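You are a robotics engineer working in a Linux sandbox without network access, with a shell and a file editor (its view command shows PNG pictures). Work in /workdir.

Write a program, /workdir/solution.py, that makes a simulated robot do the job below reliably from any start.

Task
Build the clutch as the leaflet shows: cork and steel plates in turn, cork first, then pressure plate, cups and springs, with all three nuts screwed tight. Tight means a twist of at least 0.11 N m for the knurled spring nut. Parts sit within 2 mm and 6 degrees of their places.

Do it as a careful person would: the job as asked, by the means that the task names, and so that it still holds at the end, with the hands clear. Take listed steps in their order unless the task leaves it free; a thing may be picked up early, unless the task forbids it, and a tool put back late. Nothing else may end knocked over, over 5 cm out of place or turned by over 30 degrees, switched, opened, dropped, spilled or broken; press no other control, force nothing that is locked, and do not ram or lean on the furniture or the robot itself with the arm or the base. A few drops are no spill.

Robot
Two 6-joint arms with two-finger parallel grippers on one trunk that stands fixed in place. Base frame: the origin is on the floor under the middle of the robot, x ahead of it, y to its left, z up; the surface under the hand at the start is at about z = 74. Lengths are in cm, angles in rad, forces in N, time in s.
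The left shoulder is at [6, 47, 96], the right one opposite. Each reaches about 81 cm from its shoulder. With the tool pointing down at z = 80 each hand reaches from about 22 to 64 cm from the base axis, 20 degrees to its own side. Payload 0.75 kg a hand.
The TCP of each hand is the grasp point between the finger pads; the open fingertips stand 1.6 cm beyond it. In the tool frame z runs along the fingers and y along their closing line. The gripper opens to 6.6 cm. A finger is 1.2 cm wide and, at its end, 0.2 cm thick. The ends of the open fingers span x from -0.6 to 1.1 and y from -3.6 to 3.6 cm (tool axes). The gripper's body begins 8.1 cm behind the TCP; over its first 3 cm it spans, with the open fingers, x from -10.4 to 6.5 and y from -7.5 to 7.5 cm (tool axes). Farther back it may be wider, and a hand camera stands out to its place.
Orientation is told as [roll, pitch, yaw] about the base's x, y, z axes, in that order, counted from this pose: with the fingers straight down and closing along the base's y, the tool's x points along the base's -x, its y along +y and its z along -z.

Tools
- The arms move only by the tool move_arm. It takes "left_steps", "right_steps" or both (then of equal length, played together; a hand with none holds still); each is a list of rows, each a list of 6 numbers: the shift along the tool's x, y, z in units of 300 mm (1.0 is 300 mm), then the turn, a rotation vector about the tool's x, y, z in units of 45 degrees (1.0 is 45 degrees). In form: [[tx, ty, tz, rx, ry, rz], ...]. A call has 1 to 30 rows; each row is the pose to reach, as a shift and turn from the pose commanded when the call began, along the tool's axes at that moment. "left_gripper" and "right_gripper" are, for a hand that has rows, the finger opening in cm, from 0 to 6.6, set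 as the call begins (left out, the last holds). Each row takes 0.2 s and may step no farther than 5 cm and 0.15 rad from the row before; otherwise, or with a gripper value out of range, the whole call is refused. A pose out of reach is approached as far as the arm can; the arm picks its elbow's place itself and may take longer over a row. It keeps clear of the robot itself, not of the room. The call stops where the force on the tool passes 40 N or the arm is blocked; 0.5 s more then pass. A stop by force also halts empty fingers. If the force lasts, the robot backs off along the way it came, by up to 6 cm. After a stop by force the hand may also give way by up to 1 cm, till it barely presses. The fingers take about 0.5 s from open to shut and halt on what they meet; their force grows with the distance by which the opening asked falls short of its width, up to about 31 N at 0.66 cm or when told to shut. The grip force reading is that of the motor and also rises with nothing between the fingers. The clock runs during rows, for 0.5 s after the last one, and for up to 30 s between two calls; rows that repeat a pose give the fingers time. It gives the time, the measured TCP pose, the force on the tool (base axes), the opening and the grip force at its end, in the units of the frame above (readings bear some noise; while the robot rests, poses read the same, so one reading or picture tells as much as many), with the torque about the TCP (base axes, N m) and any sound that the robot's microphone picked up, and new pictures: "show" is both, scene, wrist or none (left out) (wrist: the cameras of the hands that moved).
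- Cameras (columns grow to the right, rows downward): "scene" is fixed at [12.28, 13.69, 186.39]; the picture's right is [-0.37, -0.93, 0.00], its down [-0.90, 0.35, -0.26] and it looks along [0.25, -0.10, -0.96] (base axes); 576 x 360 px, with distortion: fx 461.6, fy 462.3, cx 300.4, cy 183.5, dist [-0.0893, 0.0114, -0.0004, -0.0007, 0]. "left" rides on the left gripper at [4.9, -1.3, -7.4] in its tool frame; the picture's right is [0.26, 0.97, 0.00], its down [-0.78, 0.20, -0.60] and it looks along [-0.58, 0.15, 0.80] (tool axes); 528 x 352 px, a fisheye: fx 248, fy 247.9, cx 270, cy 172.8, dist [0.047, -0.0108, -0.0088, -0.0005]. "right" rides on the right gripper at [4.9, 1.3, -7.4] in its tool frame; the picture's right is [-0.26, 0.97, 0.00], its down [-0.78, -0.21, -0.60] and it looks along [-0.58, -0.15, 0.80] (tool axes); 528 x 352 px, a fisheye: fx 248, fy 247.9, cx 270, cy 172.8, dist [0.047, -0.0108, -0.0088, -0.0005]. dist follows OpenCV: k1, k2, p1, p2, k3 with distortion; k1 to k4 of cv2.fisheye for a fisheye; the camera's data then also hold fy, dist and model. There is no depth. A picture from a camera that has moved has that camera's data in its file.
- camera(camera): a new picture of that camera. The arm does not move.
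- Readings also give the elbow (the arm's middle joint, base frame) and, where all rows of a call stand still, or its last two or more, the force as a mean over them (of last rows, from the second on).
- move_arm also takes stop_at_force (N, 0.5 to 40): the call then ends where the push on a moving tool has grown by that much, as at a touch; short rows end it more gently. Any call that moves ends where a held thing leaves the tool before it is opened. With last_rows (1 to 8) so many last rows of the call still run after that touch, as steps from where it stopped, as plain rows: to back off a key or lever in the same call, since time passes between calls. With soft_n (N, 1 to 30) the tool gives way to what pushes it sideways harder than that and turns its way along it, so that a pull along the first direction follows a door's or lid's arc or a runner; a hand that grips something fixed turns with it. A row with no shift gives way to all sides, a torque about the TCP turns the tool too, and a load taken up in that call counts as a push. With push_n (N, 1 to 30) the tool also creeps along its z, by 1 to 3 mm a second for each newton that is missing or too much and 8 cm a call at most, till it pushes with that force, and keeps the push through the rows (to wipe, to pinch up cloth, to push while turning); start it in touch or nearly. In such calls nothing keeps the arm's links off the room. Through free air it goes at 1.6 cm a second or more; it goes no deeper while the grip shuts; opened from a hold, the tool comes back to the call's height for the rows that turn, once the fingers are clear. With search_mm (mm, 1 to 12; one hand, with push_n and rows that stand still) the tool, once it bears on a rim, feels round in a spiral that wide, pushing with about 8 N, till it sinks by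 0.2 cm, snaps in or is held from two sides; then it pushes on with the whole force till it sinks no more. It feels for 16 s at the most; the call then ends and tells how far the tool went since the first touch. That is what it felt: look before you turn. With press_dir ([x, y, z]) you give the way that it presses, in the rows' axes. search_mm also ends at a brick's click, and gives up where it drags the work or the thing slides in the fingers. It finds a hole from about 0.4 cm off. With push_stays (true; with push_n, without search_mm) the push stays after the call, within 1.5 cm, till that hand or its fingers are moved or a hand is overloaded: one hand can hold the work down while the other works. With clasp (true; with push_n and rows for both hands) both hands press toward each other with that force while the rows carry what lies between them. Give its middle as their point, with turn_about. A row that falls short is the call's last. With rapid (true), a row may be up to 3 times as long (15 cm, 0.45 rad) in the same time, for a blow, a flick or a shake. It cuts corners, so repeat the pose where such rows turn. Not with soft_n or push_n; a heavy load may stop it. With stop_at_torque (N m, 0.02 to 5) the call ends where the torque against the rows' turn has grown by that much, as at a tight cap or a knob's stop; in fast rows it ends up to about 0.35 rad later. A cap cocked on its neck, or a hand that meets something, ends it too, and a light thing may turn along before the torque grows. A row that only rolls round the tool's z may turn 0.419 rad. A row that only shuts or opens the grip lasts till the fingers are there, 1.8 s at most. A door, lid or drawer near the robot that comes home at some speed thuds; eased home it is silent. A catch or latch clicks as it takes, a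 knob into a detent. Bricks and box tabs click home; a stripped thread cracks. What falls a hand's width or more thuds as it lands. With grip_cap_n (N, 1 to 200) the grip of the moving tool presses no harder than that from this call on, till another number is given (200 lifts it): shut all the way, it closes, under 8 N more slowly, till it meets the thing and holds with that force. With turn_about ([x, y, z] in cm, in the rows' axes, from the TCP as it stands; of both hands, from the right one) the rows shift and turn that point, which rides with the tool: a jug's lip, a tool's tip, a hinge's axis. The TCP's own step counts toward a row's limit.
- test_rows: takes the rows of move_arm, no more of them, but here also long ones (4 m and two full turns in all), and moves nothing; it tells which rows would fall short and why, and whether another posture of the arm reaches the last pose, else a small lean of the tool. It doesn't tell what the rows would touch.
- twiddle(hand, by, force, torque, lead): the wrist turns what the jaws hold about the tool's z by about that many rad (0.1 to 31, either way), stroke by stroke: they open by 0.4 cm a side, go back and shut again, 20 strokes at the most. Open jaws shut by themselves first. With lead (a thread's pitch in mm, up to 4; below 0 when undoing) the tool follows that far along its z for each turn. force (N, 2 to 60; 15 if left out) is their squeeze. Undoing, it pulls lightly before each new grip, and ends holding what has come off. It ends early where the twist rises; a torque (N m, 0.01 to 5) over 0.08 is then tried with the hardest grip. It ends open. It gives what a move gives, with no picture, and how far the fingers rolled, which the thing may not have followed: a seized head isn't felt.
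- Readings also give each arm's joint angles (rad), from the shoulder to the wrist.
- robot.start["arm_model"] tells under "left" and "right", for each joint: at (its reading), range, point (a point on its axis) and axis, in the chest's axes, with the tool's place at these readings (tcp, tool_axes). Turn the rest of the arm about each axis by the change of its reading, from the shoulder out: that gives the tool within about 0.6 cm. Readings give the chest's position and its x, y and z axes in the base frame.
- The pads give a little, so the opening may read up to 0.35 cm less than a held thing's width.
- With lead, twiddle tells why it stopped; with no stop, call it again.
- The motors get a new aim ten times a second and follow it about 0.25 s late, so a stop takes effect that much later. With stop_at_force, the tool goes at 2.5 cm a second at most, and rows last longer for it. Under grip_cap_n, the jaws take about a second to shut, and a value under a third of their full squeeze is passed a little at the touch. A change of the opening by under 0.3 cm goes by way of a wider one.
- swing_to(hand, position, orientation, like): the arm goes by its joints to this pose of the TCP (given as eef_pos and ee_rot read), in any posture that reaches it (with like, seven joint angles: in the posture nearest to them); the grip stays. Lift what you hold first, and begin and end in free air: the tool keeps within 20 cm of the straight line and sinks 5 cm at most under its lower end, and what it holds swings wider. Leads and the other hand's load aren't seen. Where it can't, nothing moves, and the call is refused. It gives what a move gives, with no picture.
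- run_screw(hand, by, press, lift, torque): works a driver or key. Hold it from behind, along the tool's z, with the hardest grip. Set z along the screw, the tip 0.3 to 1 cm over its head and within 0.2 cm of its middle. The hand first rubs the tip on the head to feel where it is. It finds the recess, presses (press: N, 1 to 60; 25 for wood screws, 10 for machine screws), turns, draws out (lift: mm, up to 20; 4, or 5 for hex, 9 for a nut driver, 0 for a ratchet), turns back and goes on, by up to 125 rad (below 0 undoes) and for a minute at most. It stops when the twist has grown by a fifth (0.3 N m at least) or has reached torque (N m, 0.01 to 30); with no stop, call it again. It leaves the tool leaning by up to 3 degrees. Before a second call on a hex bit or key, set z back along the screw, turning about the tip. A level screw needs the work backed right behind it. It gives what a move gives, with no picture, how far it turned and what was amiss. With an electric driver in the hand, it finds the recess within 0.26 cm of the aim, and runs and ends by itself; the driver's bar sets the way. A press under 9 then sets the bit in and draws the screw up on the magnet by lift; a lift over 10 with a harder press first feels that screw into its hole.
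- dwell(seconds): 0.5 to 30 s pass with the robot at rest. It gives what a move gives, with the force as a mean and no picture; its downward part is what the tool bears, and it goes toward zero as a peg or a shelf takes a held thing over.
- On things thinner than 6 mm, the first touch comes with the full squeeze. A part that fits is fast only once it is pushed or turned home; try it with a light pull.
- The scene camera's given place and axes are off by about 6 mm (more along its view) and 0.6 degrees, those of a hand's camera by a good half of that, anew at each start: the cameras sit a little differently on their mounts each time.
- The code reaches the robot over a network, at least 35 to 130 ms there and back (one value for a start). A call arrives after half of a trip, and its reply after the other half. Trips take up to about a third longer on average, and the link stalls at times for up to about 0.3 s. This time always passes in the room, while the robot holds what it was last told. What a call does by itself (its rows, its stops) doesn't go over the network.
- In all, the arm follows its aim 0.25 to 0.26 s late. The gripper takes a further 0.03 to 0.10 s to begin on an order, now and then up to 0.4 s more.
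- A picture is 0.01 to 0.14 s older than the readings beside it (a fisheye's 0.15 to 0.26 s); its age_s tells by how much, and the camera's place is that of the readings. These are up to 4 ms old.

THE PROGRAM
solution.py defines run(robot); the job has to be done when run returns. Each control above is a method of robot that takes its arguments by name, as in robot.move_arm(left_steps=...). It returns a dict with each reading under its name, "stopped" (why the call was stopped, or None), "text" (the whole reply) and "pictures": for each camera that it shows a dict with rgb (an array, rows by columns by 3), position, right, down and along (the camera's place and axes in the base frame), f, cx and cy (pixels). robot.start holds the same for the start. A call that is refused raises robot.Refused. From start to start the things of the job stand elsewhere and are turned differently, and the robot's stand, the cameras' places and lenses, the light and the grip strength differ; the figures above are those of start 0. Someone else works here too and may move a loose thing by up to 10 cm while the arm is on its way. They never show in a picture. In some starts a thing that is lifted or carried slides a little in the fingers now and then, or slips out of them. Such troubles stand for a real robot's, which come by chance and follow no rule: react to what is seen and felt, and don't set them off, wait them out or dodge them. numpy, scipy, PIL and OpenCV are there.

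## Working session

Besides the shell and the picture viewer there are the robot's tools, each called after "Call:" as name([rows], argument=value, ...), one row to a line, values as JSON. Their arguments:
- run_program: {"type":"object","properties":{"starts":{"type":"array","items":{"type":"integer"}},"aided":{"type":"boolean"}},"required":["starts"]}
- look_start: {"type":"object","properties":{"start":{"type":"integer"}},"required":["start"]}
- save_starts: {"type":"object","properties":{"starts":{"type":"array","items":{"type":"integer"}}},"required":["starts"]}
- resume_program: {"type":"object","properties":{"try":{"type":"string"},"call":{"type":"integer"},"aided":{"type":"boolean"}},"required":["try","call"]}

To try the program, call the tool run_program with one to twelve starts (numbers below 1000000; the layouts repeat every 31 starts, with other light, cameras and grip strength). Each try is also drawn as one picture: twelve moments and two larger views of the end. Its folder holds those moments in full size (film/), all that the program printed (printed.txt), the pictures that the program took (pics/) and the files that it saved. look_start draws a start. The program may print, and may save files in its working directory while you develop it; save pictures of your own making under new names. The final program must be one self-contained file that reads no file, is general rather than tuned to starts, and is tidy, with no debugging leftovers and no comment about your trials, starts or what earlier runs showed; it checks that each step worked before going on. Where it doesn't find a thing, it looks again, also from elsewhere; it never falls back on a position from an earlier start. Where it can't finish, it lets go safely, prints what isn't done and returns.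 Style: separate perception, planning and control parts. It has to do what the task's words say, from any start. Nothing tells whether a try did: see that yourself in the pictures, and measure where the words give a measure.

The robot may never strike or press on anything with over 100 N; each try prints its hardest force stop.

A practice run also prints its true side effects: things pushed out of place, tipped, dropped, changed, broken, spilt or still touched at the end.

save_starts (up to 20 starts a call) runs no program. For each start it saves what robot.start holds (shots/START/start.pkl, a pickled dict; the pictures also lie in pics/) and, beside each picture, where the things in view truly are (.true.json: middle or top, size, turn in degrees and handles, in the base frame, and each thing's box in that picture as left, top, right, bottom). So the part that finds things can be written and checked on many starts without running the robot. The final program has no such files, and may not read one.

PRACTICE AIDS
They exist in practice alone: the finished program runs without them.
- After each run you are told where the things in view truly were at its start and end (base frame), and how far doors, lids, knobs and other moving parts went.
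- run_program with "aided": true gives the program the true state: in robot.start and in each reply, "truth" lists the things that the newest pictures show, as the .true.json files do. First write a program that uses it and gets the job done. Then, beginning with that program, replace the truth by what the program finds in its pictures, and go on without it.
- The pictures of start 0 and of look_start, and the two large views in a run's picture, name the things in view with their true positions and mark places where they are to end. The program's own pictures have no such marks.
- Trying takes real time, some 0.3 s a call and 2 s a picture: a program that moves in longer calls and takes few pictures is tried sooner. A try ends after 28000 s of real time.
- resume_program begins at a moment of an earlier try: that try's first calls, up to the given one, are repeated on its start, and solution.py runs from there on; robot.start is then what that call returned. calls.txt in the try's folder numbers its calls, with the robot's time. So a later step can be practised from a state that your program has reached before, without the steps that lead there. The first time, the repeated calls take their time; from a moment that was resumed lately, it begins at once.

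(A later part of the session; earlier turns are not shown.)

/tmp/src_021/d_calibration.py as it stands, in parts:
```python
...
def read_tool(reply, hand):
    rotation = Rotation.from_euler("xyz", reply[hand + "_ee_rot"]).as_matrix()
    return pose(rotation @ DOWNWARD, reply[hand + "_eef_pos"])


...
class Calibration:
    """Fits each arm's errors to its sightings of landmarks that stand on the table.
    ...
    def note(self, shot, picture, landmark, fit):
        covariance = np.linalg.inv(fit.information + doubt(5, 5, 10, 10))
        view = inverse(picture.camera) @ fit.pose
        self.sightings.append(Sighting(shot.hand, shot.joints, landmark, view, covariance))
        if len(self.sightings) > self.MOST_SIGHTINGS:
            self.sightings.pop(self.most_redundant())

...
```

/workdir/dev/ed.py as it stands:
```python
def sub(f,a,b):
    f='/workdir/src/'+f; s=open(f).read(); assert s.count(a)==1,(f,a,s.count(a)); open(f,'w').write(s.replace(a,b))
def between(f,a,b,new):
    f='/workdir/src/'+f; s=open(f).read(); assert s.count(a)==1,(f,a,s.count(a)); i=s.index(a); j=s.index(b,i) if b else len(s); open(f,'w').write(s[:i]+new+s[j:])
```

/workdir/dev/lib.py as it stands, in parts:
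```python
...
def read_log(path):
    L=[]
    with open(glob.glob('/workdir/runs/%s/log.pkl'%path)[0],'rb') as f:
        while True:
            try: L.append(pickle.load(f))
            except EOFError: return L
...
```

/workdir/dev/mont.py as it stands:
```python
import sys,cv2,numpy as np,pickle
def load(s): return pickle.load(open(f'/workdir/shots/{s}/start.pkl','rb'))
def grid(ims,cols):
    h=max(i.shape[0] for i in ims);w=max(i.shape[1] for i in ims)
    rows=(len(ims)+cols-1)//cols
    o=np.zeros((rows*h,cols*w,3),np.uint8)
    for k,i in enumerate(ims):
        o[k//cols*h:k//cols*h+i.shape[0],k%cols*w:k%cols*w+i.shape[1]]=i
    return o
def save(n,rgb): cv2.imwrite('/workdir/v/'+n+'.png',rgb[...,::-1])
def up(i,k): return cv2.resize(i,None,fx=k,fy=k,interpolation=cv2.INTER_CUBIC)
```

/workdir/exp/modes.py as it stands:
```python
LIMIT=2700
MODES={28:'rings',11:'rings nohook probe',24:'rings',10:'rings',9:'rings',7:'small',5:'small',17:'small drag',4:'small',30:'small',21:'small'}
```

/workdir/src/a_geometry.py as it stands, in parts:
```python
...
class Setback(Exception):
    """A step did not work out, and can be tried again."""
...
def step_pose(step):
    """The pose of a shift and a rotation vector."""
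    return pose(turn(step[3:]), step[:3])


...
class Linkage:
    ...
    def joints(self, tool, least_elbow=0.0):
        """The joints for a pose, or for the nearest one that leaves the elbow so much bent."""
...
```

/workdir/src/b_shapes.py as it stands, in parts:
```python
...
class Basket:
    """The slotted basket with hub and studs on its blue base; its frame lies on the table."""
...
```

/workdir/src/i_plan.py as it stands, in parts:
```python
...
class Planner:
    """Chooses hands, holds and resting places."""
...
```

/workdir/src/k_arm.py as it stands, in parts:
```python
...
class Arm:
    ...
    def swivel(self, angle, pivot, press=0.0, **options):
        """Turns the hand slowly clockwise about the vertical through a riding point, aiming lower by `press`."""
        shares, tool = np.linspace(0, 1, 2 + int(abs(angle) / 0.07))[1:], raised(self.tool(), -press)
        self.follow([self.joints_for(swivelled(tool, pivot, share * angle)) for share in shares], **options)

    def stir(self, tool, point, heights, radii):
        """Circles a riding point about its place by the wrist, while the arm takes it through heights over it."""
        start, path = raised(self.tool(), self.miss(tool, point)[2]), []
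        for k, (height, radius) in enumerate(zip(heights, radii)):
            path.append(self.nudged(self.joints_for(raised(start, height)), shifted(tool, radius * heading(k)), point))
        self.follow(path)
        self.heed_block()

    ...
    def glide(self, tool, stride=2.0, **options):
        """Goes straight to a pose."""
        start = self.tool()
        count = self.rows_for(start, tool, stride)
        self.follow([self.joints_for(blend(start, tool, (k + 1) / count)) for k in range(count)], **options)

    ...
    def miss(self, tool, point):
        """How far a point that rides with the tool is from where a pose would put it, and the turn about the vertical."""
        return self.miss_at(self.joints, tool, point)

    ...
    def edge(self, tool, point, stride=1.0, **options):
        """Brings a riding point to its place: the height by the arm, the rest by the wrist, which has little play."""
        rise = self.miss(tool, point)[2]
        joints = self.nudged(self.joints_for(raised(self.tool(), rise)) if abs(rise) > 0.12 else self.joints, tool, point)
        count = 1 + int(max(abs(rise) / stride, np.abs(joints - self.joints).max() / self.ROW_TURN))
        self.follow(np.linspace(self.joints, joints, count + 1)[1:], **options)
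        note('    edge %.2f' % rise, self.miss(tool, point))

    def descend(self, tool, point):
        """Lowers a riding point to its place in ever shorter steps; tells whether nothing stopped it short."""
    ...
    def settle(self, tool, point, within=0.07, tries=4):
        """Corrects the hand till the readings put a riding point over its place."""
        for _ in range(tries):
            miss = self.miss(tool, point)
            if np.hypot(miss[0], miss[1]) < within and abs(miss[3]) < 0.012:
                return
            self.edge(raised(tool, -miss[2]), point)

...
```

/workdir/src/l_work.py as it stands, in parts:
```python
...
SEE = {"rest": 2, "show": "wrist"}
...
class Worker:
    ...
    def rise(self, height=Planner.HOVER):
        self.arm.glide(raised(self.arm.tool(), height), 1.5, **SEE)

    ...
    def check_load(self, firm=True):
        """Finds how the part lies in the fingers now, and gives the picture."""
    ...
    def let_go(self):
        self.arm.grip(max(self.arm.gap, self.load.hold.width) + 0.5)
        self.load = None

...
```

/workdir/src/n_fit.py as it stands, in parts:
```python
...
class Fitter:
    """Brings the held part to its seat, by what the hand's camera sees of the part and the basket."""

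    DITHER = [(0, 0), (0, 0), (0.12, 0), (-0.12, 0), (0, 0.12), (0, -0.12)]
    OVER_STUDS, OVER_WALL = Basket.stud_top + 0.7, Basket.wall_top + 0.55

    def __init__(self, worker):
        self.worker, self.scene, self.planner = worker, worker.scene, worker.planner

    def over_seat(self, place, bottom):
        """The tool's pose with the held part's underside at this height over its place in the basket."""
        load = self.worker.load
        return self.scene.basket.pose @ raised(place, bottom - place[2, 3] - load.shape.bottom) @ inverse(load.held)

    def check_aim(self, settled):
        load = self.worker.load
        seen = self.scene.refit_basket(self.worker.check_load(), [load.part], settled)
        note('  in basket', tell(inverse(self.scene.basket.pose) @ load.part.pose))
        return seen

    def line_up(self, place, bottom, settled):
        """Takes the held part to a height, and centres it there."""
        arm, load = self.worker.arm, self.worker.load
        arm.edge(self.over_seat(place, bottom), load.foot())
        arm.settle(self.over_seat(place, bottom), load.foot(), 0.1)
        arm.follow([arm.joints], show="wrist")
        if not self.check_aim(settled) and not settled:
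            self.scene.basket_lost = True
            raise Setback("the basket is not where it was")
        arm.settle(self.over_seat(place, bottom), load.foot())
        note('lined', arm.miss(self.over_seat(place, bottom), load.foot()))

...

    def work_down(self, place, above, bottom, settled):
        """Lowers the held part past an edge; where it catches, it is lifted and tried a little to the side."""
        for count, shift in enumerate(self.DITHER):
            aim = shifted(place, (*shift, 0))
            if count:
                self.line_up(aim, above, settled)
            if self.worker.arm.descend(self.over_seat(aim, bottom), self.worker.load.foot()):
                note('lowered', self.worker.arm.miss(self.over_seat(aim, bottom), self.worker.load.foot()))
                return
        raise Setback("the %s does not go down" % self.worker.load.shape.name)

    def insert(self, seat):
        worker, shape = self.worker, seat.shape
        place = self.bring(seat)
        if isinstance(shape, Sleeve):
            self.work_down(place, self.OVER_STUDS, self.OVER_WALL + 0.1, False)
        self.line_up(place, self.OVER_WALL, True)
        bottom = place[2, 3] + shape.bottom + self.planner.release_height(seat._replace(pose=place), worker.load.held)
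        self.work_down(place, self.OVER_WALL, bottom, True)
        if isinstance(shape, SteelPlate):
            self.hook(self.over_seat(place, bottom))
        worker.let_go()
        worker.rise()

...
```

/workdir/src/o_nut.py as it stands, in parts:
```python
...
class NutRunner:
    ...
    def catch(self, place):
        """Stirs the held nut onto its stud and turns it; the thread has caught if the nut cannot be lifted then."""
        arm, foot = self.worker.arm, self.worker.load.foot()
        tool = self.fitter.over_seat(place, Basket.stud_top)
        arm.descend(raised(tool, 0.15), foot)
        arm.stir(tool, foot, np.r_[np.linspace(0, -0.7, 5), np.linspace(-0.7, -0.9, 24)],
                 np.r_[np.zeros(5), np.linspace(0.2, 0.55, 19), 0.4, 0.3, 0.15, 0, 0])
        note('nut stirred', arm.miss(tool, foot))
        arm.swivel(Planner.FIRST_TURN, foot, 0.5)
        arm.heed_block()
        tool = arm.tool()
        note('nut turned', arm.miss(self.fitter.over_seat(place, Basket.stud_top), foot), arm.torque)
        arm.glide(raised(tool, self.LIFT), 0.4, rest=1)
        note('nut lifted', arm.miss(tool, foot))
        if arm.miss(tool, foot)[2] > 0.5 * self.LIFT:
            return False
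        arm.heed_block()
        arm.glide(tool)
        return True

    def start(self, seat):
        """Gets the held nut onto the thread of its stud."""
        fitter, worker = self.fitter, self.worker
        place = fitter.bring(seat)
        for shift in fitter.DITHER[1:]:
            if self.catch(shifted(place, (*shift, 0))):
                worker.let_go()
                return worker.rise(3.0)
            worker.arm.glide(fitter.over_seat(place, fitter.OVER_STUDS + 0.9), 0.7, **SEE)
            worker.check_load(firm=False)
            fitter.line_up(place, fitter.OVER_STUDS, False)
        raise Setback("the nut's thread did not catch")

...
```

```bash
cd /workdir; grep "LAID\|SEAT\|eased\|hooked\|SETB\|END" runs/022_start28/notes.txt | cut -c1-230; grep -v "identify\|suspect\|seat fits" runs/022_start28/notes.txt | cut -c1-200 | awk '/SEAT pressure/{p=1} p' | sed -n 10,75p
```

```text
[36] SEAT cork plate sim 139 real 157
[59] LAID cork plate hang -0.01 [0.05 0.   4.45] yaw 0.0 lean 0.5 want [0.  0.  4.5] yaw 0.0 lean 0.0 0.58 197 ('TRUE', [39.7, 19.8, 78.3], -125.0, 0) ('TRUE', [39.7, 19.8, 78.3], 175.0, 0)
[59] SEAT steel plate sim 171 real 188
[79] hooked [ 0.1   0.1  -0.05 -0.  ] [-0.58 -0.81  0.  ]
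[81] LAID steel plate hang 0.02 [ 0.02 -0.02  4.67] yaw 29.9 lean 0.6 want [0.  0.  4.7] yaw 30.0 lean 0.0 0.68 170 ('TRUE', [39.7, 19.8, 78.5], 54.0, 0) ('TRUE', [39.7, 19.8, 78.3], 175.0, 0)
[81] SEAT cork plate sim 216 real 236
[98] LAID cork plate hang 0.08 [0.07 0.01 5.05] yaw -0.1 lean 0.5 want [0. 0. 5.] yaw 0.0 lean 0.0 0.59 196 ('TRUE', [39.7, 19.8, 78.8], -126.0, 0) ('TRUE', [39.7, 19.8, 78.3], 175.0, 0)
[98] SEAT steel plate sim 242 real 263
[137] hooked [-0.02  0.   -0.09  0.01] [-1.    0.08  0.  ]
[139] LAID steel plate hang 0.18 [ 0.08 -0.11  5.29] yaw 29.6 lean 1.2 want [0.  0.  5.2] yaw 30.0 lean 0.0 0.65 173 ('TRUE', [39.5, 20.0, 79.0], -127.0, 0) ('TRUE', [39.6, 20.0, 78.3], 173.0, 0)
[139] SEAT cork plate sim 327 real 368
[156] LAID cork plate hang 0.03 [0.04 0.04 5.49] yaw -0.2 lean 0.6 want [0.  0.  5.5] yaw 0.0 lean 0.0 0.58 211 ('TRUE', [39.6, 19.9, 79.3], -7.0, 0) ('TRUE', [39.6, 20.0, 78.3], 173.0, 0)
[156] SEAT steel plate sim 354 real 402
[191] hooked [ 0.05  0.03 -0.09  0.  ] [-0.59 -0.8   0.  ]
[193] LAID steel plate hang 0.01 [0.08 0.05 5.69] yaw 29.7 lean 0.3 want [0.  0.  5.7] yaw 30.0 lean 0.0 0.64 199 ('TRUE', [39.5, 19.9, 79.5], 53.0, 0) ('TRUE', [39.5, 20.0, 78.3], 173.0, 0)
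[193] SEAT cork plate sim 422 real 501
[212] LAID cork plate hang 0.05 [ 0.07 -0.01  6.02] yaw -0.1 lean 0.4 want [0. 0. 6.] yaw 0.0 lean 0.0 0.60 217 ('TRUE', [39.6, 20.0, 79.8], -127.0, 0) ('TRUE', [39.5, 20.0, 78.3], 173.0, 0)
[212] SEAT pressure plate sim 450 real 545
[273] SETBACK the pressure plate does not go down
[306] LAID pressure plate hang 0.10 [-0.06  0.01  6.43] yaw 91.1 lean 0.7 want [0.   0.   6.38] yaw 90.0 lean 0.0 0.58 134 ('TRUE', [39.6, 20.0, 80.8], 54.0, 0) ('TRUE', [39.5, 20.0, 78.3], 173.0, 0)
[307] END sim 562 real 727 cpu 113 rss 242
[220] held [ 0.04 -0.01 -0.01  0.03  0.28 -0.05] 0.72 112 gap 1.18 [41.1  19.72 86.63] yaw -96.4 lean 1.2 ('TRUE', [39.8, 19.6, 87.1], 54.0, 1)
[220]   basket 0.51 65 [40.86 20.05 73.96] yaw 173.0 lean 0.4 ('TRUE', [39.5, 20.0, 78.3], 173.0, 0)
[220]   in basket [-0.29  0.38 12.67] yaw 90.6 lean 0.8
[222]     edge -0.79 [ 0.1  -0.11  0.07 -0.  ]
[223]     edge 0.00 [-0.06 -0.09 -0.02  0.  ]
[224]     edge 0.00 [0.04 0.03 0.11 0.  ]
[225] held [-0.01 -0.    0.   -0.11 -0.2   0.07] 0.64 112 gap 1.18 [40.73 20.13 83.39] yaw -97.1 lean 0.7 ('TRUE', [39.4, 20.0, 83.8], 53.0, 1)
[225]   basket 0.59 71 [40.88 20.13 73.86] yaw 172.5 lean 0.7 ('TRUE', [39.5, 20.0, 78.3], 173.0, 0)
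[225]   in basket [0.12 0.14 9.52] yaw 90.4 lean 0.3
[226]     edge 0.00 [ 0.08 -0.03 -0.02  0.  ]
[227]     edge 0.00 [ 0.04 -0.06  0.01 -0.  ]
[228]     edge 0.00 [ 0.09 -0.07  0.02  0.  ]
[229]     edge 0.00 [ 0.11 -0.06  0.06 -0.  ]
[229] lined [ 0.11 -0.06  0.23 -0.  ]
[230]     edge -1.79 [ 0.11 -0.13  0.05 -0.  ]
[231]     edge 0.00 [-0.02 -0.03  0.01 -0.  ]
[232] held [ 0.01  0.   -0.02  0.06  0.29 -0.1 ] 0.67 112 gap 1.18 [40.83 20.26 81.46] yaw -97.3 lean 1.6 ('TRUE', [39.6, 20.1, 81.9], 53.0, 2)
[232]   basket 0.38 123 [40.87 20.11 73.95] yaw 172.6 lean 0.5 ('TRUE', [39.5, 20.0, 78.3], 173.0, 0)
[232]   in basket [ 0.03 -0.08  7.51] yaw 90.1 lean 1.2
[233]     edge 0.00 [ 0.02 -0.08  0.   -0.  ]
[234]     edge 0.00 [-0.01  0.14 -0.    0.  ]
[235]     edge 0.00 [ 0.01 -0.09  0.02 -0.  ]
[236]     edge 0.00 [ 0.1  -0.02  0.08  0.  ]
[236] lined [ 0.1  -0.02  0.25  0.  ]
[237]     edge -0.70 [-0.02 -0.05 -0.42  0.  ]
[238]     edge -0.49 [-0.2  -0.   -0.38  0.01]
[239]     edge 0.64 [ 0.02 -0.11 -0.05  0.  ]
[240]     edge 0.00 [-0.03  0.03 -0.12  0.  ]
[241] held [ 0.    0.    0.   -0.21  0.02  0.12] 0.68 112 gap 1.18 [40.84 20.21 81.75] yaw -97.5 lean 2.6 ('TRUE', [39.5, 20.1, 82.2], 52.0, 3)
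[241]   basket 0.36 118 [40.91 20.13 73.97] yaw 172.8 lean 0.4 ('TRUE', [39.5, 20.0, 78.3], 173.0, 0)
[241]   in basket [ 0.06 -0.02  7.78] yaw 89.7 lean 2.3
[241] lined [ 0.04 -0.02 -0.12  0.01]
[242]     edge -0.97 [-0.08 -0.02 -0.3   0.  ]
[243]     edge -0.47 [-0.2   0.02 -0.4   0.  ]
[244]     edge -0.42 [-0.22  0.02 -0.42  0.  ]
[245]     edge 0.63 [ 0.03 -0.13  0.32 -0.  ]
[246]     edge 0.00 [-0.11  0.08 -0.1  -0.  ]
[247]     edge 0.00 [ 0.03  0.08  0.06 -0.  ]
[248] held [-0.    0.01 -0.02 -0.25 -0.17  0.02] 0.64 112 gap 1.17 [40.72 20.15 81.34] yaw -97.0 lean 2.9 ('TRUE', [39.4, 20.0, 81.7], 53.0, 3)
[248]   basket 0.36 125 [40.89 20.11 74.02] yaw 173.4 lean 0.4 ('TRUE', [39.5, 20.0, 78.3], 173.0, 0)
[248]   in basket [0.17 0.05 7.37] yaw 90.2 lean 2.6
[249]     edge 0.00 [ 0.09 -0.07  0.02 -0.  ]
[250]     edge 0.00 [ 0.05 -0.06 -0.03  0.  ]
[251]     edge 0.00 [ 0.08 -0.02 -0.01  0.  ]
[252]     edge 0.00 [-0.11  0.14 -0.1  -0.  ]
[252] lined [-0.11  0.14  0.16 -0.  ]
[253]     edge -0.76 [-0.07  0.12 -0.49  0.01]
[254]     edge -0.56 [-0.22  0.1  -0.47  0.01]
[255]     edge 0.52 [-0.02  0.12 -0.4   0.  ]
[256]     edge 0.00 [ 0.02 -0.02 -0.03  0.  ]
[257] held [-0.01 -0.    0.02  0.01 -0.23 -0.05] 0.67 112 gap 1.17 [40.94 20.19 82.02] yaw -97.2 lean 4.4 ('TRUE', [39.6, 20.1, 82.4], 53.0, 4)
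[257]   basket 0.37 108 [40.91 20.11 73.97] yaw 173.0 lean 0.3 ('TRUE', [39.5, 20.0, 78.3], 173.0, 0)
[257]   in basket [-0.05 -0.06  8.05] yaw 89.8 lean 4.2
[257] lined [ 0.03 -0.05 -0.39  0.  ]
[258]     edge -1.22 [-0.03 -0.13 -0.29  0.01]
[259]     edge -0.48 [-0.3   0.1  -0.33  0.  ]
[260]     edge -0.37 [-0.31  0.08 -0.37  0.  ]
[261]     edge 0.69 [ 0.02 -0.13  0.42  0.  ]
[262]     edge 0.00 [-0.05  0.18 -0.09  0.  ]
[263]     edge 0.00 [ 0.02  0.    0.02 -0.  ]
[264] held [-0.01 -0.   -0.01 -0.3  -1.12 -0.14] 0.62 112 gap 1.18 [40.81 20.05 81.28] yaw -96.6 lean 5.0 ('TRUE', [39.5, 20.0, 81.7], 53.0, 5)
[264]   basket 0.39 143 [40.92 20.16 74.09] yaw 174.0 lean 0.2 ('TRUE', [39.5, 20.0, 78.3], 173.0, 0)
[264]   in basket [0.07 0.13 7.19] yaw 89.4 lean 4.8
[264] lined [0.04 0.02 0.47 0.01]
[265]     edge -0.54 [-0.17 -0.   -0.39  0.01]
[266]     edge -0.42 [-0.26 -0.03 -0.33 -0.  ]
```

```bash
cd /workdir/dev; cat lag.py | head -40; python3 - <<'E'
from lib import *
L=read_log('022_start28');S=L[0][2];lk=Calibration(S).linkage['left']
cmd=read_tool(S,'left');qp=lk.joints(cmd);cp=qp
np.set_printoptions(precision=1)
for k,(n,kw,r) in enumerate(L[1:],1):
    if 'left_steps' not in kw: continue
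    s=np.array(kw['left_steps'][-1]);cmd=cmd@step_pose(np.r_[s[:3]*30,s[3:]*np.pi/4])
    c=lk.joints(cmd);q=lk.joints(read_tool(r,'left'))
    if 222<=k<=236 or 46<k<57: print(k,len(kw['left_steps']),'dcmd',(c-cp)*1e3,'dq',(q-qp)*1e3,'lag',(c-q)*1e3)
    cp,qp=c,q
E
```

```text
from lib import *
def lags(run,h):
    L=read_log(run);S=L[0][2];lk=Linkage(S['arm_model'][h],np.array(S['chest position']))
    cmd=read_tool(S,h);q0=lk.joints(cmd);a0=q0;out=[]
    for k,(n,kw,r) in enumerate(L[1:],1):
        if not isinstance(r,dict) or h+'_steps' not in kw: continue
        if r['stopped'] or 'turn_about' in kw: break
        s=np.array(kw[h+'_steps'][-1]);cmd=cmd@step_pose(np.r_[s[:3]*30,s[3:]*np.pi/4])
        a=lk.joints(cmd);q=lk.joints(read_tool(r,h));out.append((k,a-q,q-q0,a-a0,lk.levers(q),len(kw[h+'_steps'])));q0,a0=q,a
    return out
if __name__=='__main__':
    W,H=520,260;rows=[]
    for run in sys.argv[1:]:
        o=lags(run,'left');ims=[]
        for j,sag in ((0,0),(1,-.022),(2,-.02)):
            im=np.full((H,W,3),255,np.uint8)
            for v in range(-30,31,10): cv2.line(im,(0,H//2-v*4),(W,H//2-v*4),(200,200,200) if v else (0,0,0))
            for i,(k,lag,dq,da,lev,n) in enumerate(o[:W//2]):
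                y=(lag[j]-sag*lev[max(j-1,0)])*1e3;c=(255,0,0) if dq[j]>.002 else (0,0,255) if dq[j]<-.002 else (170,170,170)
                cv2.circle(im,(2*i,int(H//2-y*4)),2,c,-1)
            ims.append(label(im,'%s j%d'%(run,j)))
        rows+=ims
    save('a',grid(rows,3))
47 2 dcmd [ -2.6  19.   11.7   9.7 -22.9 -15. ] dq [  1.3  19.8   9.7   1.1 -27.3   0.2] lag [ 0.9  5.8  8.9  0.9  1.  -9.5]
48 1 dcmd [  1.3 -12.7  -5.2   2.6   9.   -4.4] dq [ -0.1   0.5  -0.1   6.2  14.4 -12.5] lag [ 2.3 -7.4  3.8 -2.8 -4.4 -1.4]
49 1 dcmd [-0.1  0.5 -0.1 -5.3 -9.3 12.7] dq [  0.4  -0.    1.2  -1.  -10.6   1.5] lag [ 1.7 -6.9  2.5 -7.  -3.2  9.8]
50 1 dcmd [ 0.4 -0.   1.2  0.   0.  -0. ] dq [-0.   0.5 -1.4  0.8 -2.1  1.5] lag [ 2.2 -7.4  5.1 -7.8 -1.1  8.3]
51 1 dcmd [-0.   0.5 -1.4 -4.4  4.8  9.5] dq [ 0.4 -1.3  1.6 -4.9  3.5 12.8] lag [ 1.8 -5.6  2.1 -7.3  0.2  4.9]
52 2 dcmd [  0.1  46.6  23.6  -0.2 -55.9  -9.5] dq [  0.3  33.6  14.   -5.  -48.5   1.7] lag [ 1.6  7.5 11.7 -2.5 -7.2 -6.3]
53 1 dcmd [  0.3 -13.2  -5.    0.1   0.1  -0.1] dq [-0.3  1.7  0.5  2.5 -2.8 -1.7] lag [ 2.2 -7.4  6.2 -4.9 -4.3 -4.7]
54 1 dcmd [-0.3  1.7  0.5  5.4  4.3 -3.7] dq [ 0.6 -0.3  0.2  3.9  8.  -4.2] lag [ 1.3 -5.4  6.6 -3.4 -8.  -4.2]
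55 1 dcmd [ 0.6 -0.3  0.2 -3.9 -7.5 10.1] dq [-0.4 -0.5  0.7 -1.5 -4.4 -1.8] lag [  2.3  -5.2   6.   -5.9 -11.    7.6]
56 1 dcmd [-0.4 -0.5  0.7  4.  -2.1  3.4] dq [-0.   0.6 -1.   2.5  0.7  2.7] lag [  1.9  -6.3   7.7  -4.5 -13.8   8.3]
222 1 dcmd [  2.5  17.3   8.5  24.6 -24.8 -28.7] dq [  0.2  18.2   7.2  18.1 -20.7 -21.9] lag [ -4.9   4.3  17.3  13.3 -14.  -18. ]
223 1 dcmd [  0.2 -12.   -4.6   6.   -5.5  -4.3] dq [ -0.3  -0.4   4.6  19.7  -8.8 -15.4] lag [ -4.4  -7.3   8.1  -0.4 -10.7  -7. ]
224 1 dcmd [-0.4 -0.3  4.6 -7.5 -4.4  5.9] dq [ 0.3  0.6  1.5 -7.3 -7.3  2.2] lag [-5.  -8.2 11.1 -0.7 -7.8 -3.3]
225 1 dcmd [ 0.3  0.6  1.5  0.  -0.  -0. ] dq [-1.1  0.4  2.9  0.9 -0.4 -2.3] lag [-3.6 -8.   9.7 -1.6 -7.4 -1.1]
226 1 dcmd [-1.2  0.4  2.9 15.6  5.5 -0.1] dq [-0.  -1.4  4.3 13.   0.5 -1.8] lag [-4.7 -6.2  8.3  1.  -2.4  0.6]
227 1 dcmd [ -0.1  -1.4   4.2   6.3  -5.1 -14.2] dq [ -0.4  -0.1   2.8   9.7  -2.6 -10.6] lag [-4.4 -7.5  9.7 -2.4 -4.9 -3. ]
228 1 dcmd [-0.4 -0.1  2.8  3.4 -3.3 -4.3] dq [-0.6 -1.   2.6  1.3 -1.9 -0.5] lag [-4.2 -6.6  9.9 -0.3 -6.3 -6.8]
229 1 dcmd [-0.6 -1.   2.5  6.3 -3.7 -8.4] dq [-0.8  1.7 -0.1  1.1  0.3 -4. ] lag [ -4.   -9.3  12.6   4.9 -10.4 -11.2]
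230 2 dcmd [ -1.1  56.   16.7  59.2 -42.7 -71.8] dq [  1.1  39.8  18.   57.9 -46.6 -71.8] lag [ -6.1   7.   11.3   6.2  -6.5 -11.2]
231 1 dcmd [  1.2 -12.3  -2.4   9.   -7.  -11. ] dq [ -0.5   1.9   0.6  14.3  -5.8 -20.5] lag [-4.5 -7.2  8.3  1.  -7.7 -1.7]
232 1 dcmd [-0.5  1.9  0.6  0.  -0.  -0. ] dq [ 0.6 -0.9  1.1 -2.7 -1.8  4.3] lag [-5.6 -4.4  7.7  3.7 -6.  -6. ]
233 1 dcmd [ 0.6 -0.9  1.1  0.7 -4.4 -0. ] dq [-0.2 -0.2  0.3  0.1  0.  -0.3] lag [ -4.8  -5.2   8.6   4.3 -10.4  -5.7]
234 1 dcmd [-0.2 -0.2  0.3  1.6 -3.7 -0.9] dq [ -0.2   0.2   0.2   2.4 -10.1  -0.5] lag [-4.8 -5.5  8.7  3.4 -4.  -6.1]
235 1 dcmd [-0.2  0.2  0.2 -0.   8.2 -1.1] dq [ 0.3  0.7 -0.7 -2.3 10.7  2.1] lag [-5.3 -6.   9.6  5.7 -6.6 -9.2]
236 1 dcmd [ 0.3  0.7 -0.7  0.7 -6.  -1.3] dq [-0.4 -1.2  5.3  3.8 -9.7 -3.6] lag [-4.6 -4.2  3.5  2.5 -2.9 -6.9]
```

```bash
cd /workdir; grep -v "identify\|suspect\|seat fits\|  edge" runs/022_start28/notes.txt | cut -c1-170 | awk '/^\[98\] SEAT/{p=1} /^\[139\]/{p=0} p'; cat /tmp/plan_all.txt
```

```text
[98] SEAT steel plate sim 242 real 263
[98] MOVE steel plate 2.77 right 0 False [ 51.27 -18.54  76.48] yaw -20.1 lean 2.4
[100] sight steel plate [ 51.23 -18.47  76.46] yaw -20.2 lean 0.2 0.73 221 [-0.04  0.07 -0.03] ('TRUE', [50.3, -18.5, 76.4], -110.0, 0)
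[101] sight steel plate [ 51.19 -18.5   76.48] yaw -20.2 lean 0.1 0.71 221 [-0.03 -0.03  0.02] ('TRUE', [50.3, -18.5, 76.4], -110.0, 0)
[107] gap 1.28 of 1.3450000000000002 [-0.06 -0.    0.08  0.  ]
[108] held [-0.   -0.01 -0.04  0.23  0.08  0.04] 0.68 166 gap 1.28 [ 51.15 -18.61  81.09] yaw 159.8 lean 0.4 ('TRUE', [50.2, -18.6, 81.0], -110.0, 0)
[109] held [ 0.   -0.   -0.01  0.02 -0.38 -0.  ] 0.60 166 gap 1.28 [35.32  0.68 80.9 ] yaw 149.5 lean 0.1 ('TRUE', [34.2, 0.6, 80.8], -120.0, 0)
[112] put miss [0.01 0.05 0.06 0.  ]
[114] sight steel plate [34.76  0.93 76.26] yaw 150.0 lean 3.3 0.78 218 [-0.03  0.01 -0.24] ('TRUE', [33.7, 0.8, 76.2], -120.0, 3)
[114] MOVE steel plate 0.72 left 0 True [34.76  0.93 76.26] yaw 150.0 lean 3.3
[116] sight steel plate [35.03  0.83 76.16] yaw 150.2 lean 2.3 0.79 224 [ 0.27 -0.1  -0.1 ] ('TRUE', [33.7, 0.8, 76.2], -120.0, 3)
[117] sight steel plate [35.02  0.83 76.18] yaw 150.3 lean 2.2 0.78 220 [-0.01  0.    0.02] ('TRUE', [33.7, 0.8, 76.2], -120.0, 3)
[121] gap 1.29 of 1.3450000000000002 [-0.07  0.09  0.01 -0.01]
[122] held [-0.06 -0.01 -0.01 -0.82 -0.5   0.35] 0.70 165 gap 1.29 [35.01  0.85 80.65] yaw 150.0 lean 2.3 ('TRUE', [33.7, 0.9, 80.7], -120.0, 3)
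[123] held [-0.01 -0.   -0.02  0.13  0.06 -0.15] 0.78 165 gap 1.27 [41.05 19.78 85.74] yaw 144.7 lean 0.6 ('TRUE', [39.9, 19.8, 85.7], -125.0, 1)
[123]   basket 0.60 261 [40.89 19.81 73.84] yaw 174.7 lean 0.2 ('TRUE', [39.7, 19.8, 78.3], 175.0, 0)
[123]   in basket [-0.13  0.05 11.9 ] yaw -30.0 lean 0.5
[127] held [ 0.    0.   -0.    0.16 -0.2   0.05] 0.77 165 gap 1.27 [40.86 19.8  83.17] yaw 144.9 lean 1.4 ('TRUE', [39.6, 19.8, 83.1], -125.0, 2)
[127]   basket 0.54 242 [40.99 19.74 73.91] yaw 174.7 lean 0.1 ('TRUE', [39.7, 19.8, 78.3], 175.0, 0)
[127]   in basket [ 0.13 -0.04  9.26] yaw -29.8 lean 1.4
[129] lined [0.02 0.05 0.23 0.01]
[131] held [ 0.   -0.01 -0.    0.13  0.19  0.02] 0.74 165 gap 1.28 [41.13 19.69 81.32] yaw 144.5 lean 1.5 ('TRUE', [39.9, 19.6, 81.3], -126.0, 2)
[131]   basket 0.52 231 [40.96 19.79 73.92] yaw 174.7 lean 0.1 ('TRUE', [39.7, 19.8, 78.3], 175.0, 0)
[131]   in basket [-0.19  0.08  7.4 ] yaw -30.2 lean 1.5
[132] lined [ 0.02 -0.03  0.12 -0.  ]
[135] lowered [-0.06  0.01 -0.12 -0.  ]
[137] hooked [-0.02  0.   -0.09  0.01] [-1.    0.08  0.  ]
0 [50.5  8.6] cpu 65 co l0:0.5 | st l30:3.2 | co l0:0.5 | st r0:3.0>l0:1.0 | co l0:0.5 | st r0:3.1>l0:1.0 | co l0:0.6 | pr r42:2.8 | cu l12:0.3 | cu l0:0.0 | cu l12:0.3 | sp l12:0.3 | sp l0:0.1 | sp l12:0.3 | nu ~r54:6.7 [l 4/6 2.6] | nu  [l 0/0 2.6] | nu  [l 3/3 2.6]
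1 [51.7 13. ] cpu 92 co l0:0.4 | st r0:8.1_>l0:2.9 | co l0:0.4 | st r0:8.2_>l0:2.9 | co l0:0.7 | st r0:8.2_>l0:2.9 | co l0:0.7 | pr r0:3.5_>l0:0.4 | cu l12:0.3 | cu l0:0.0 | cu l0:0.1 | sp l12:0.3 | sp l0:0.0 | sp l22:0.5 | nu l30:1.0 [l 0/0 2.6] | nu  [l 0/0 2.6] | nu  [l 0/0 2.6]
2 [42.3  9.1] cpu 25 co l0:0.4 | st r22:2.6 | co l0:0.4 | st r22:2.7 | co l0:0.7 | st A(0.0)r22:2.6 | co l0:0.7 | pr l30:1.9 | cu l0:0.0 | cu l0:0.0 | cu l12:0.4 | sp l0:0.0 | sp l0:0.0 | sp l12:0.3 | nu l12:0.5 [l 0/0 2.6] | nu  [l 0/0 2.6] | nu  [l 0/0 2.6]
3 [52.   2.9] cpu 26 co l8:1.2 | st r30:2.7 | co l8:1.2 | st r30:2.8 | co l8:1.4 | st A(0.0)r30:2.9 | co l8:1.4 | pr r30:2.0 | cu l22:0.7 | cu l12:0.4 | cu l-22:1.0 | sp l22:0.6 | sp l12:0.4 | sp l22:0.7 | nu l30:0.8 [l 18/24 1.2] | nu  [l 9/10 2.6] | nu  [l 16/20 2.6]
4 [47.  24.1] cpu 72 co l0:0.4 | st l0:1.0 | co l0:0.4 | st r0:2.8>l0:0.7 | co l0:0.4 | st r0:2.8>l0:0.7 | co l0:0.7 | pr r15:2.5>l0:0.4 | cu l0:0.0 | cu l12:0.4 | cu l12:0.6 | sp l0:0.0 | sp l12:0.4 | sp l22:2.0 | nu l0:0.0 [l 0/0 2.6] | nu  [l 0/0 2.6] | nu  [l 0/0 2.6]
5 [44.9  9.3] cpu 55 co l0:0.4 | st r30:3.0 | co l0:0.4 | st r30:3.0 | co l0:0.4 | st r0:3.3>l0:0.9 | co l0:0.7 | pr r30:2.7 | cu l0:0.0 | cu l0:0.0 | cu ~l0:6.4>~l-62:1.7 | sp l0:0.0 | sp l0:0.0 | sp r30:0.8 | nu l12:0.7 [l 0/0 2.6] | nu  [l 0/0 2.6] | nu  [l 0/0 2.6]
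6 [46.5 19. ] cpu 55 co l0:0.4 | st r22:4.5>l15:2.0 | co l0:0.4 | st r22:4.8>l15:2.0 | co l0:0.4 | st A(0.0)l15:2.0 | co l0:0.6 | pr r0:3.2>l15:1.2 | cu l0:0.0 | cu l0:0.0 | cu l12:0.4 | sp l0:0.0 | sp l0:0.0 | sp ~l-62:4.1 | nu l0:0.1 [l 0/0 2.6] | nu  [l 0/0 2.6] | nu  [l 0/0 2.6]
7 [48.6 13.7] cpu 59 co l0:0.4 | st r8:4.4>l22:2.3 | co l0:0.4 | st r8:4.4>l22:2.3 | co l0:0.5 | st r22:4.8>l22:2.3 | co l8:1.1 | pr r30:4.1>l30:1.9 | cu l0:0.0 | cu l-42:2.0 | cu D[-4.2  0. ]l12l36:1.3 | sp l0:0.1 | sp l30:1.0 | sp r54:2.1 | nu ~l-90:11.0>~l-62:5.2 [l 0/0 2.6] | nu  [l 0/0 2.6] | nu  [l 0/0 2.6]
```

```bash
cd /workdir/dev; pkill -STOP -f p1.py; python3 - <<'E'
from ed import *
f='n_fit.py'
sub(f,'''    DITHER = [(0, 0), (0, 0), (0.12, 0), (-0.12, 0), (0, 0.12), (0, -0.12)]
''','''    SPIRAL = np.r_[0, np.linspace(0.2, 0.55, 20), 0.4, 0.3, 0.15, 0, 0]
''')
between(f,"        arm.edge(self.over_seat(place, bottom), load.foot())","        if not self.check_aim(settled)",'''        arm.edge(self.over_seat(place, bottom), load.foot(), rest=1, show="wrist")
''')
sub(f,"        arm.settle(self.over_seat(place, bottom), load.foot())\n","        arm.settle(self.over_seat(place, bottom), load.foot(), 0.1, 3)\n")
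between(f,"    def work_down(self","    def insert",'''    def back_off(self, place, above):
        """Lifts a held part that did not go in, and aims it anew."""
        self.worker.arm.glide(self.over_seat(place, above + 1.0), 0.7, **SEE)
        self.worker.check_load(firm=False)
        self.line_up(place, above, above < self.OVER_STUDS)

    def feel_in(self, tool):
        """Presses the held part lightly on what it has met, and moves it in a spiral about its place."""
        arm, foot = self.worker.arm, self.worker.load.foot()
        arm.stir(tool, foot, np.full_like(self.SPIRAL, -arm.miss(tool, foot)[2] - 0.6), self.SPIRAL)
        note('felt in', arm.miss(tool, foot))

    def work_down(self, place, above, bottom):
        """Lowers the held part past an edge, on which it may catch."""
        arm, load = self.worker.arm, self.worker.load
        for count in range(4):
            if count:
                self.back_off(place, above)
            tool = self.over_seat(place, bottom)
            if not arm.descend(tool, load.foot()):
                self.feel_in(tool)
                if not arm.descend(tool, load.foot()):
                    continue
            note('lowered', arm.miss(tool, load.foot()))
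            return
        raise Setback("the %s does not go down" % load.shape.name)

''')
sub(f,"self.OVER_WALL + 0.1, False)","self.OVER_WALL + 0.1)")
sub(f,"self.work_down(place, self.OVER_WALL, bottom, True)","self.work_down(place, self.OVER_WALL, bottom)")
f='o_nut.py'
between(f,"        tool = self.fitter.over_seat(place, Basket.stud_top)\n","        arm.swivel(Planner.FIRST_TURN",'''        tool = self.fitter.over_seat(place, Basket.stud_top - 0.3)
        arm.descend(tool, foot)
        note('nut down', arm.miss(tool, foot))
        self.fitter.feel_in(tool)
''')
between(f,"        for shift in fitter.DITHER[1:]:","        raise Setback(\"the nut's thread",'''        for count in range(5):
            if count:
                fitter.back_off(place, fitter.OVER_STUDS)
            if self.catch(place):
                worker.let_go()
                return worker.rise(3.0)
''')
E
cd ..; sed -i 's/^MODES=.*/MODES={11:"rings nohook probe",24:"rings",10:"rings",9:"rings",0:"rings",7:"small",5:"small",17:"small drag",4:"small",30:"small",21:"small"}/' exp/modes.py; ./build.sh exp/f2.py; (sleep 420; pkill -CONT -f p1.py) >/dev/null 2>&1 &
```

```text
2898 solution.py
```

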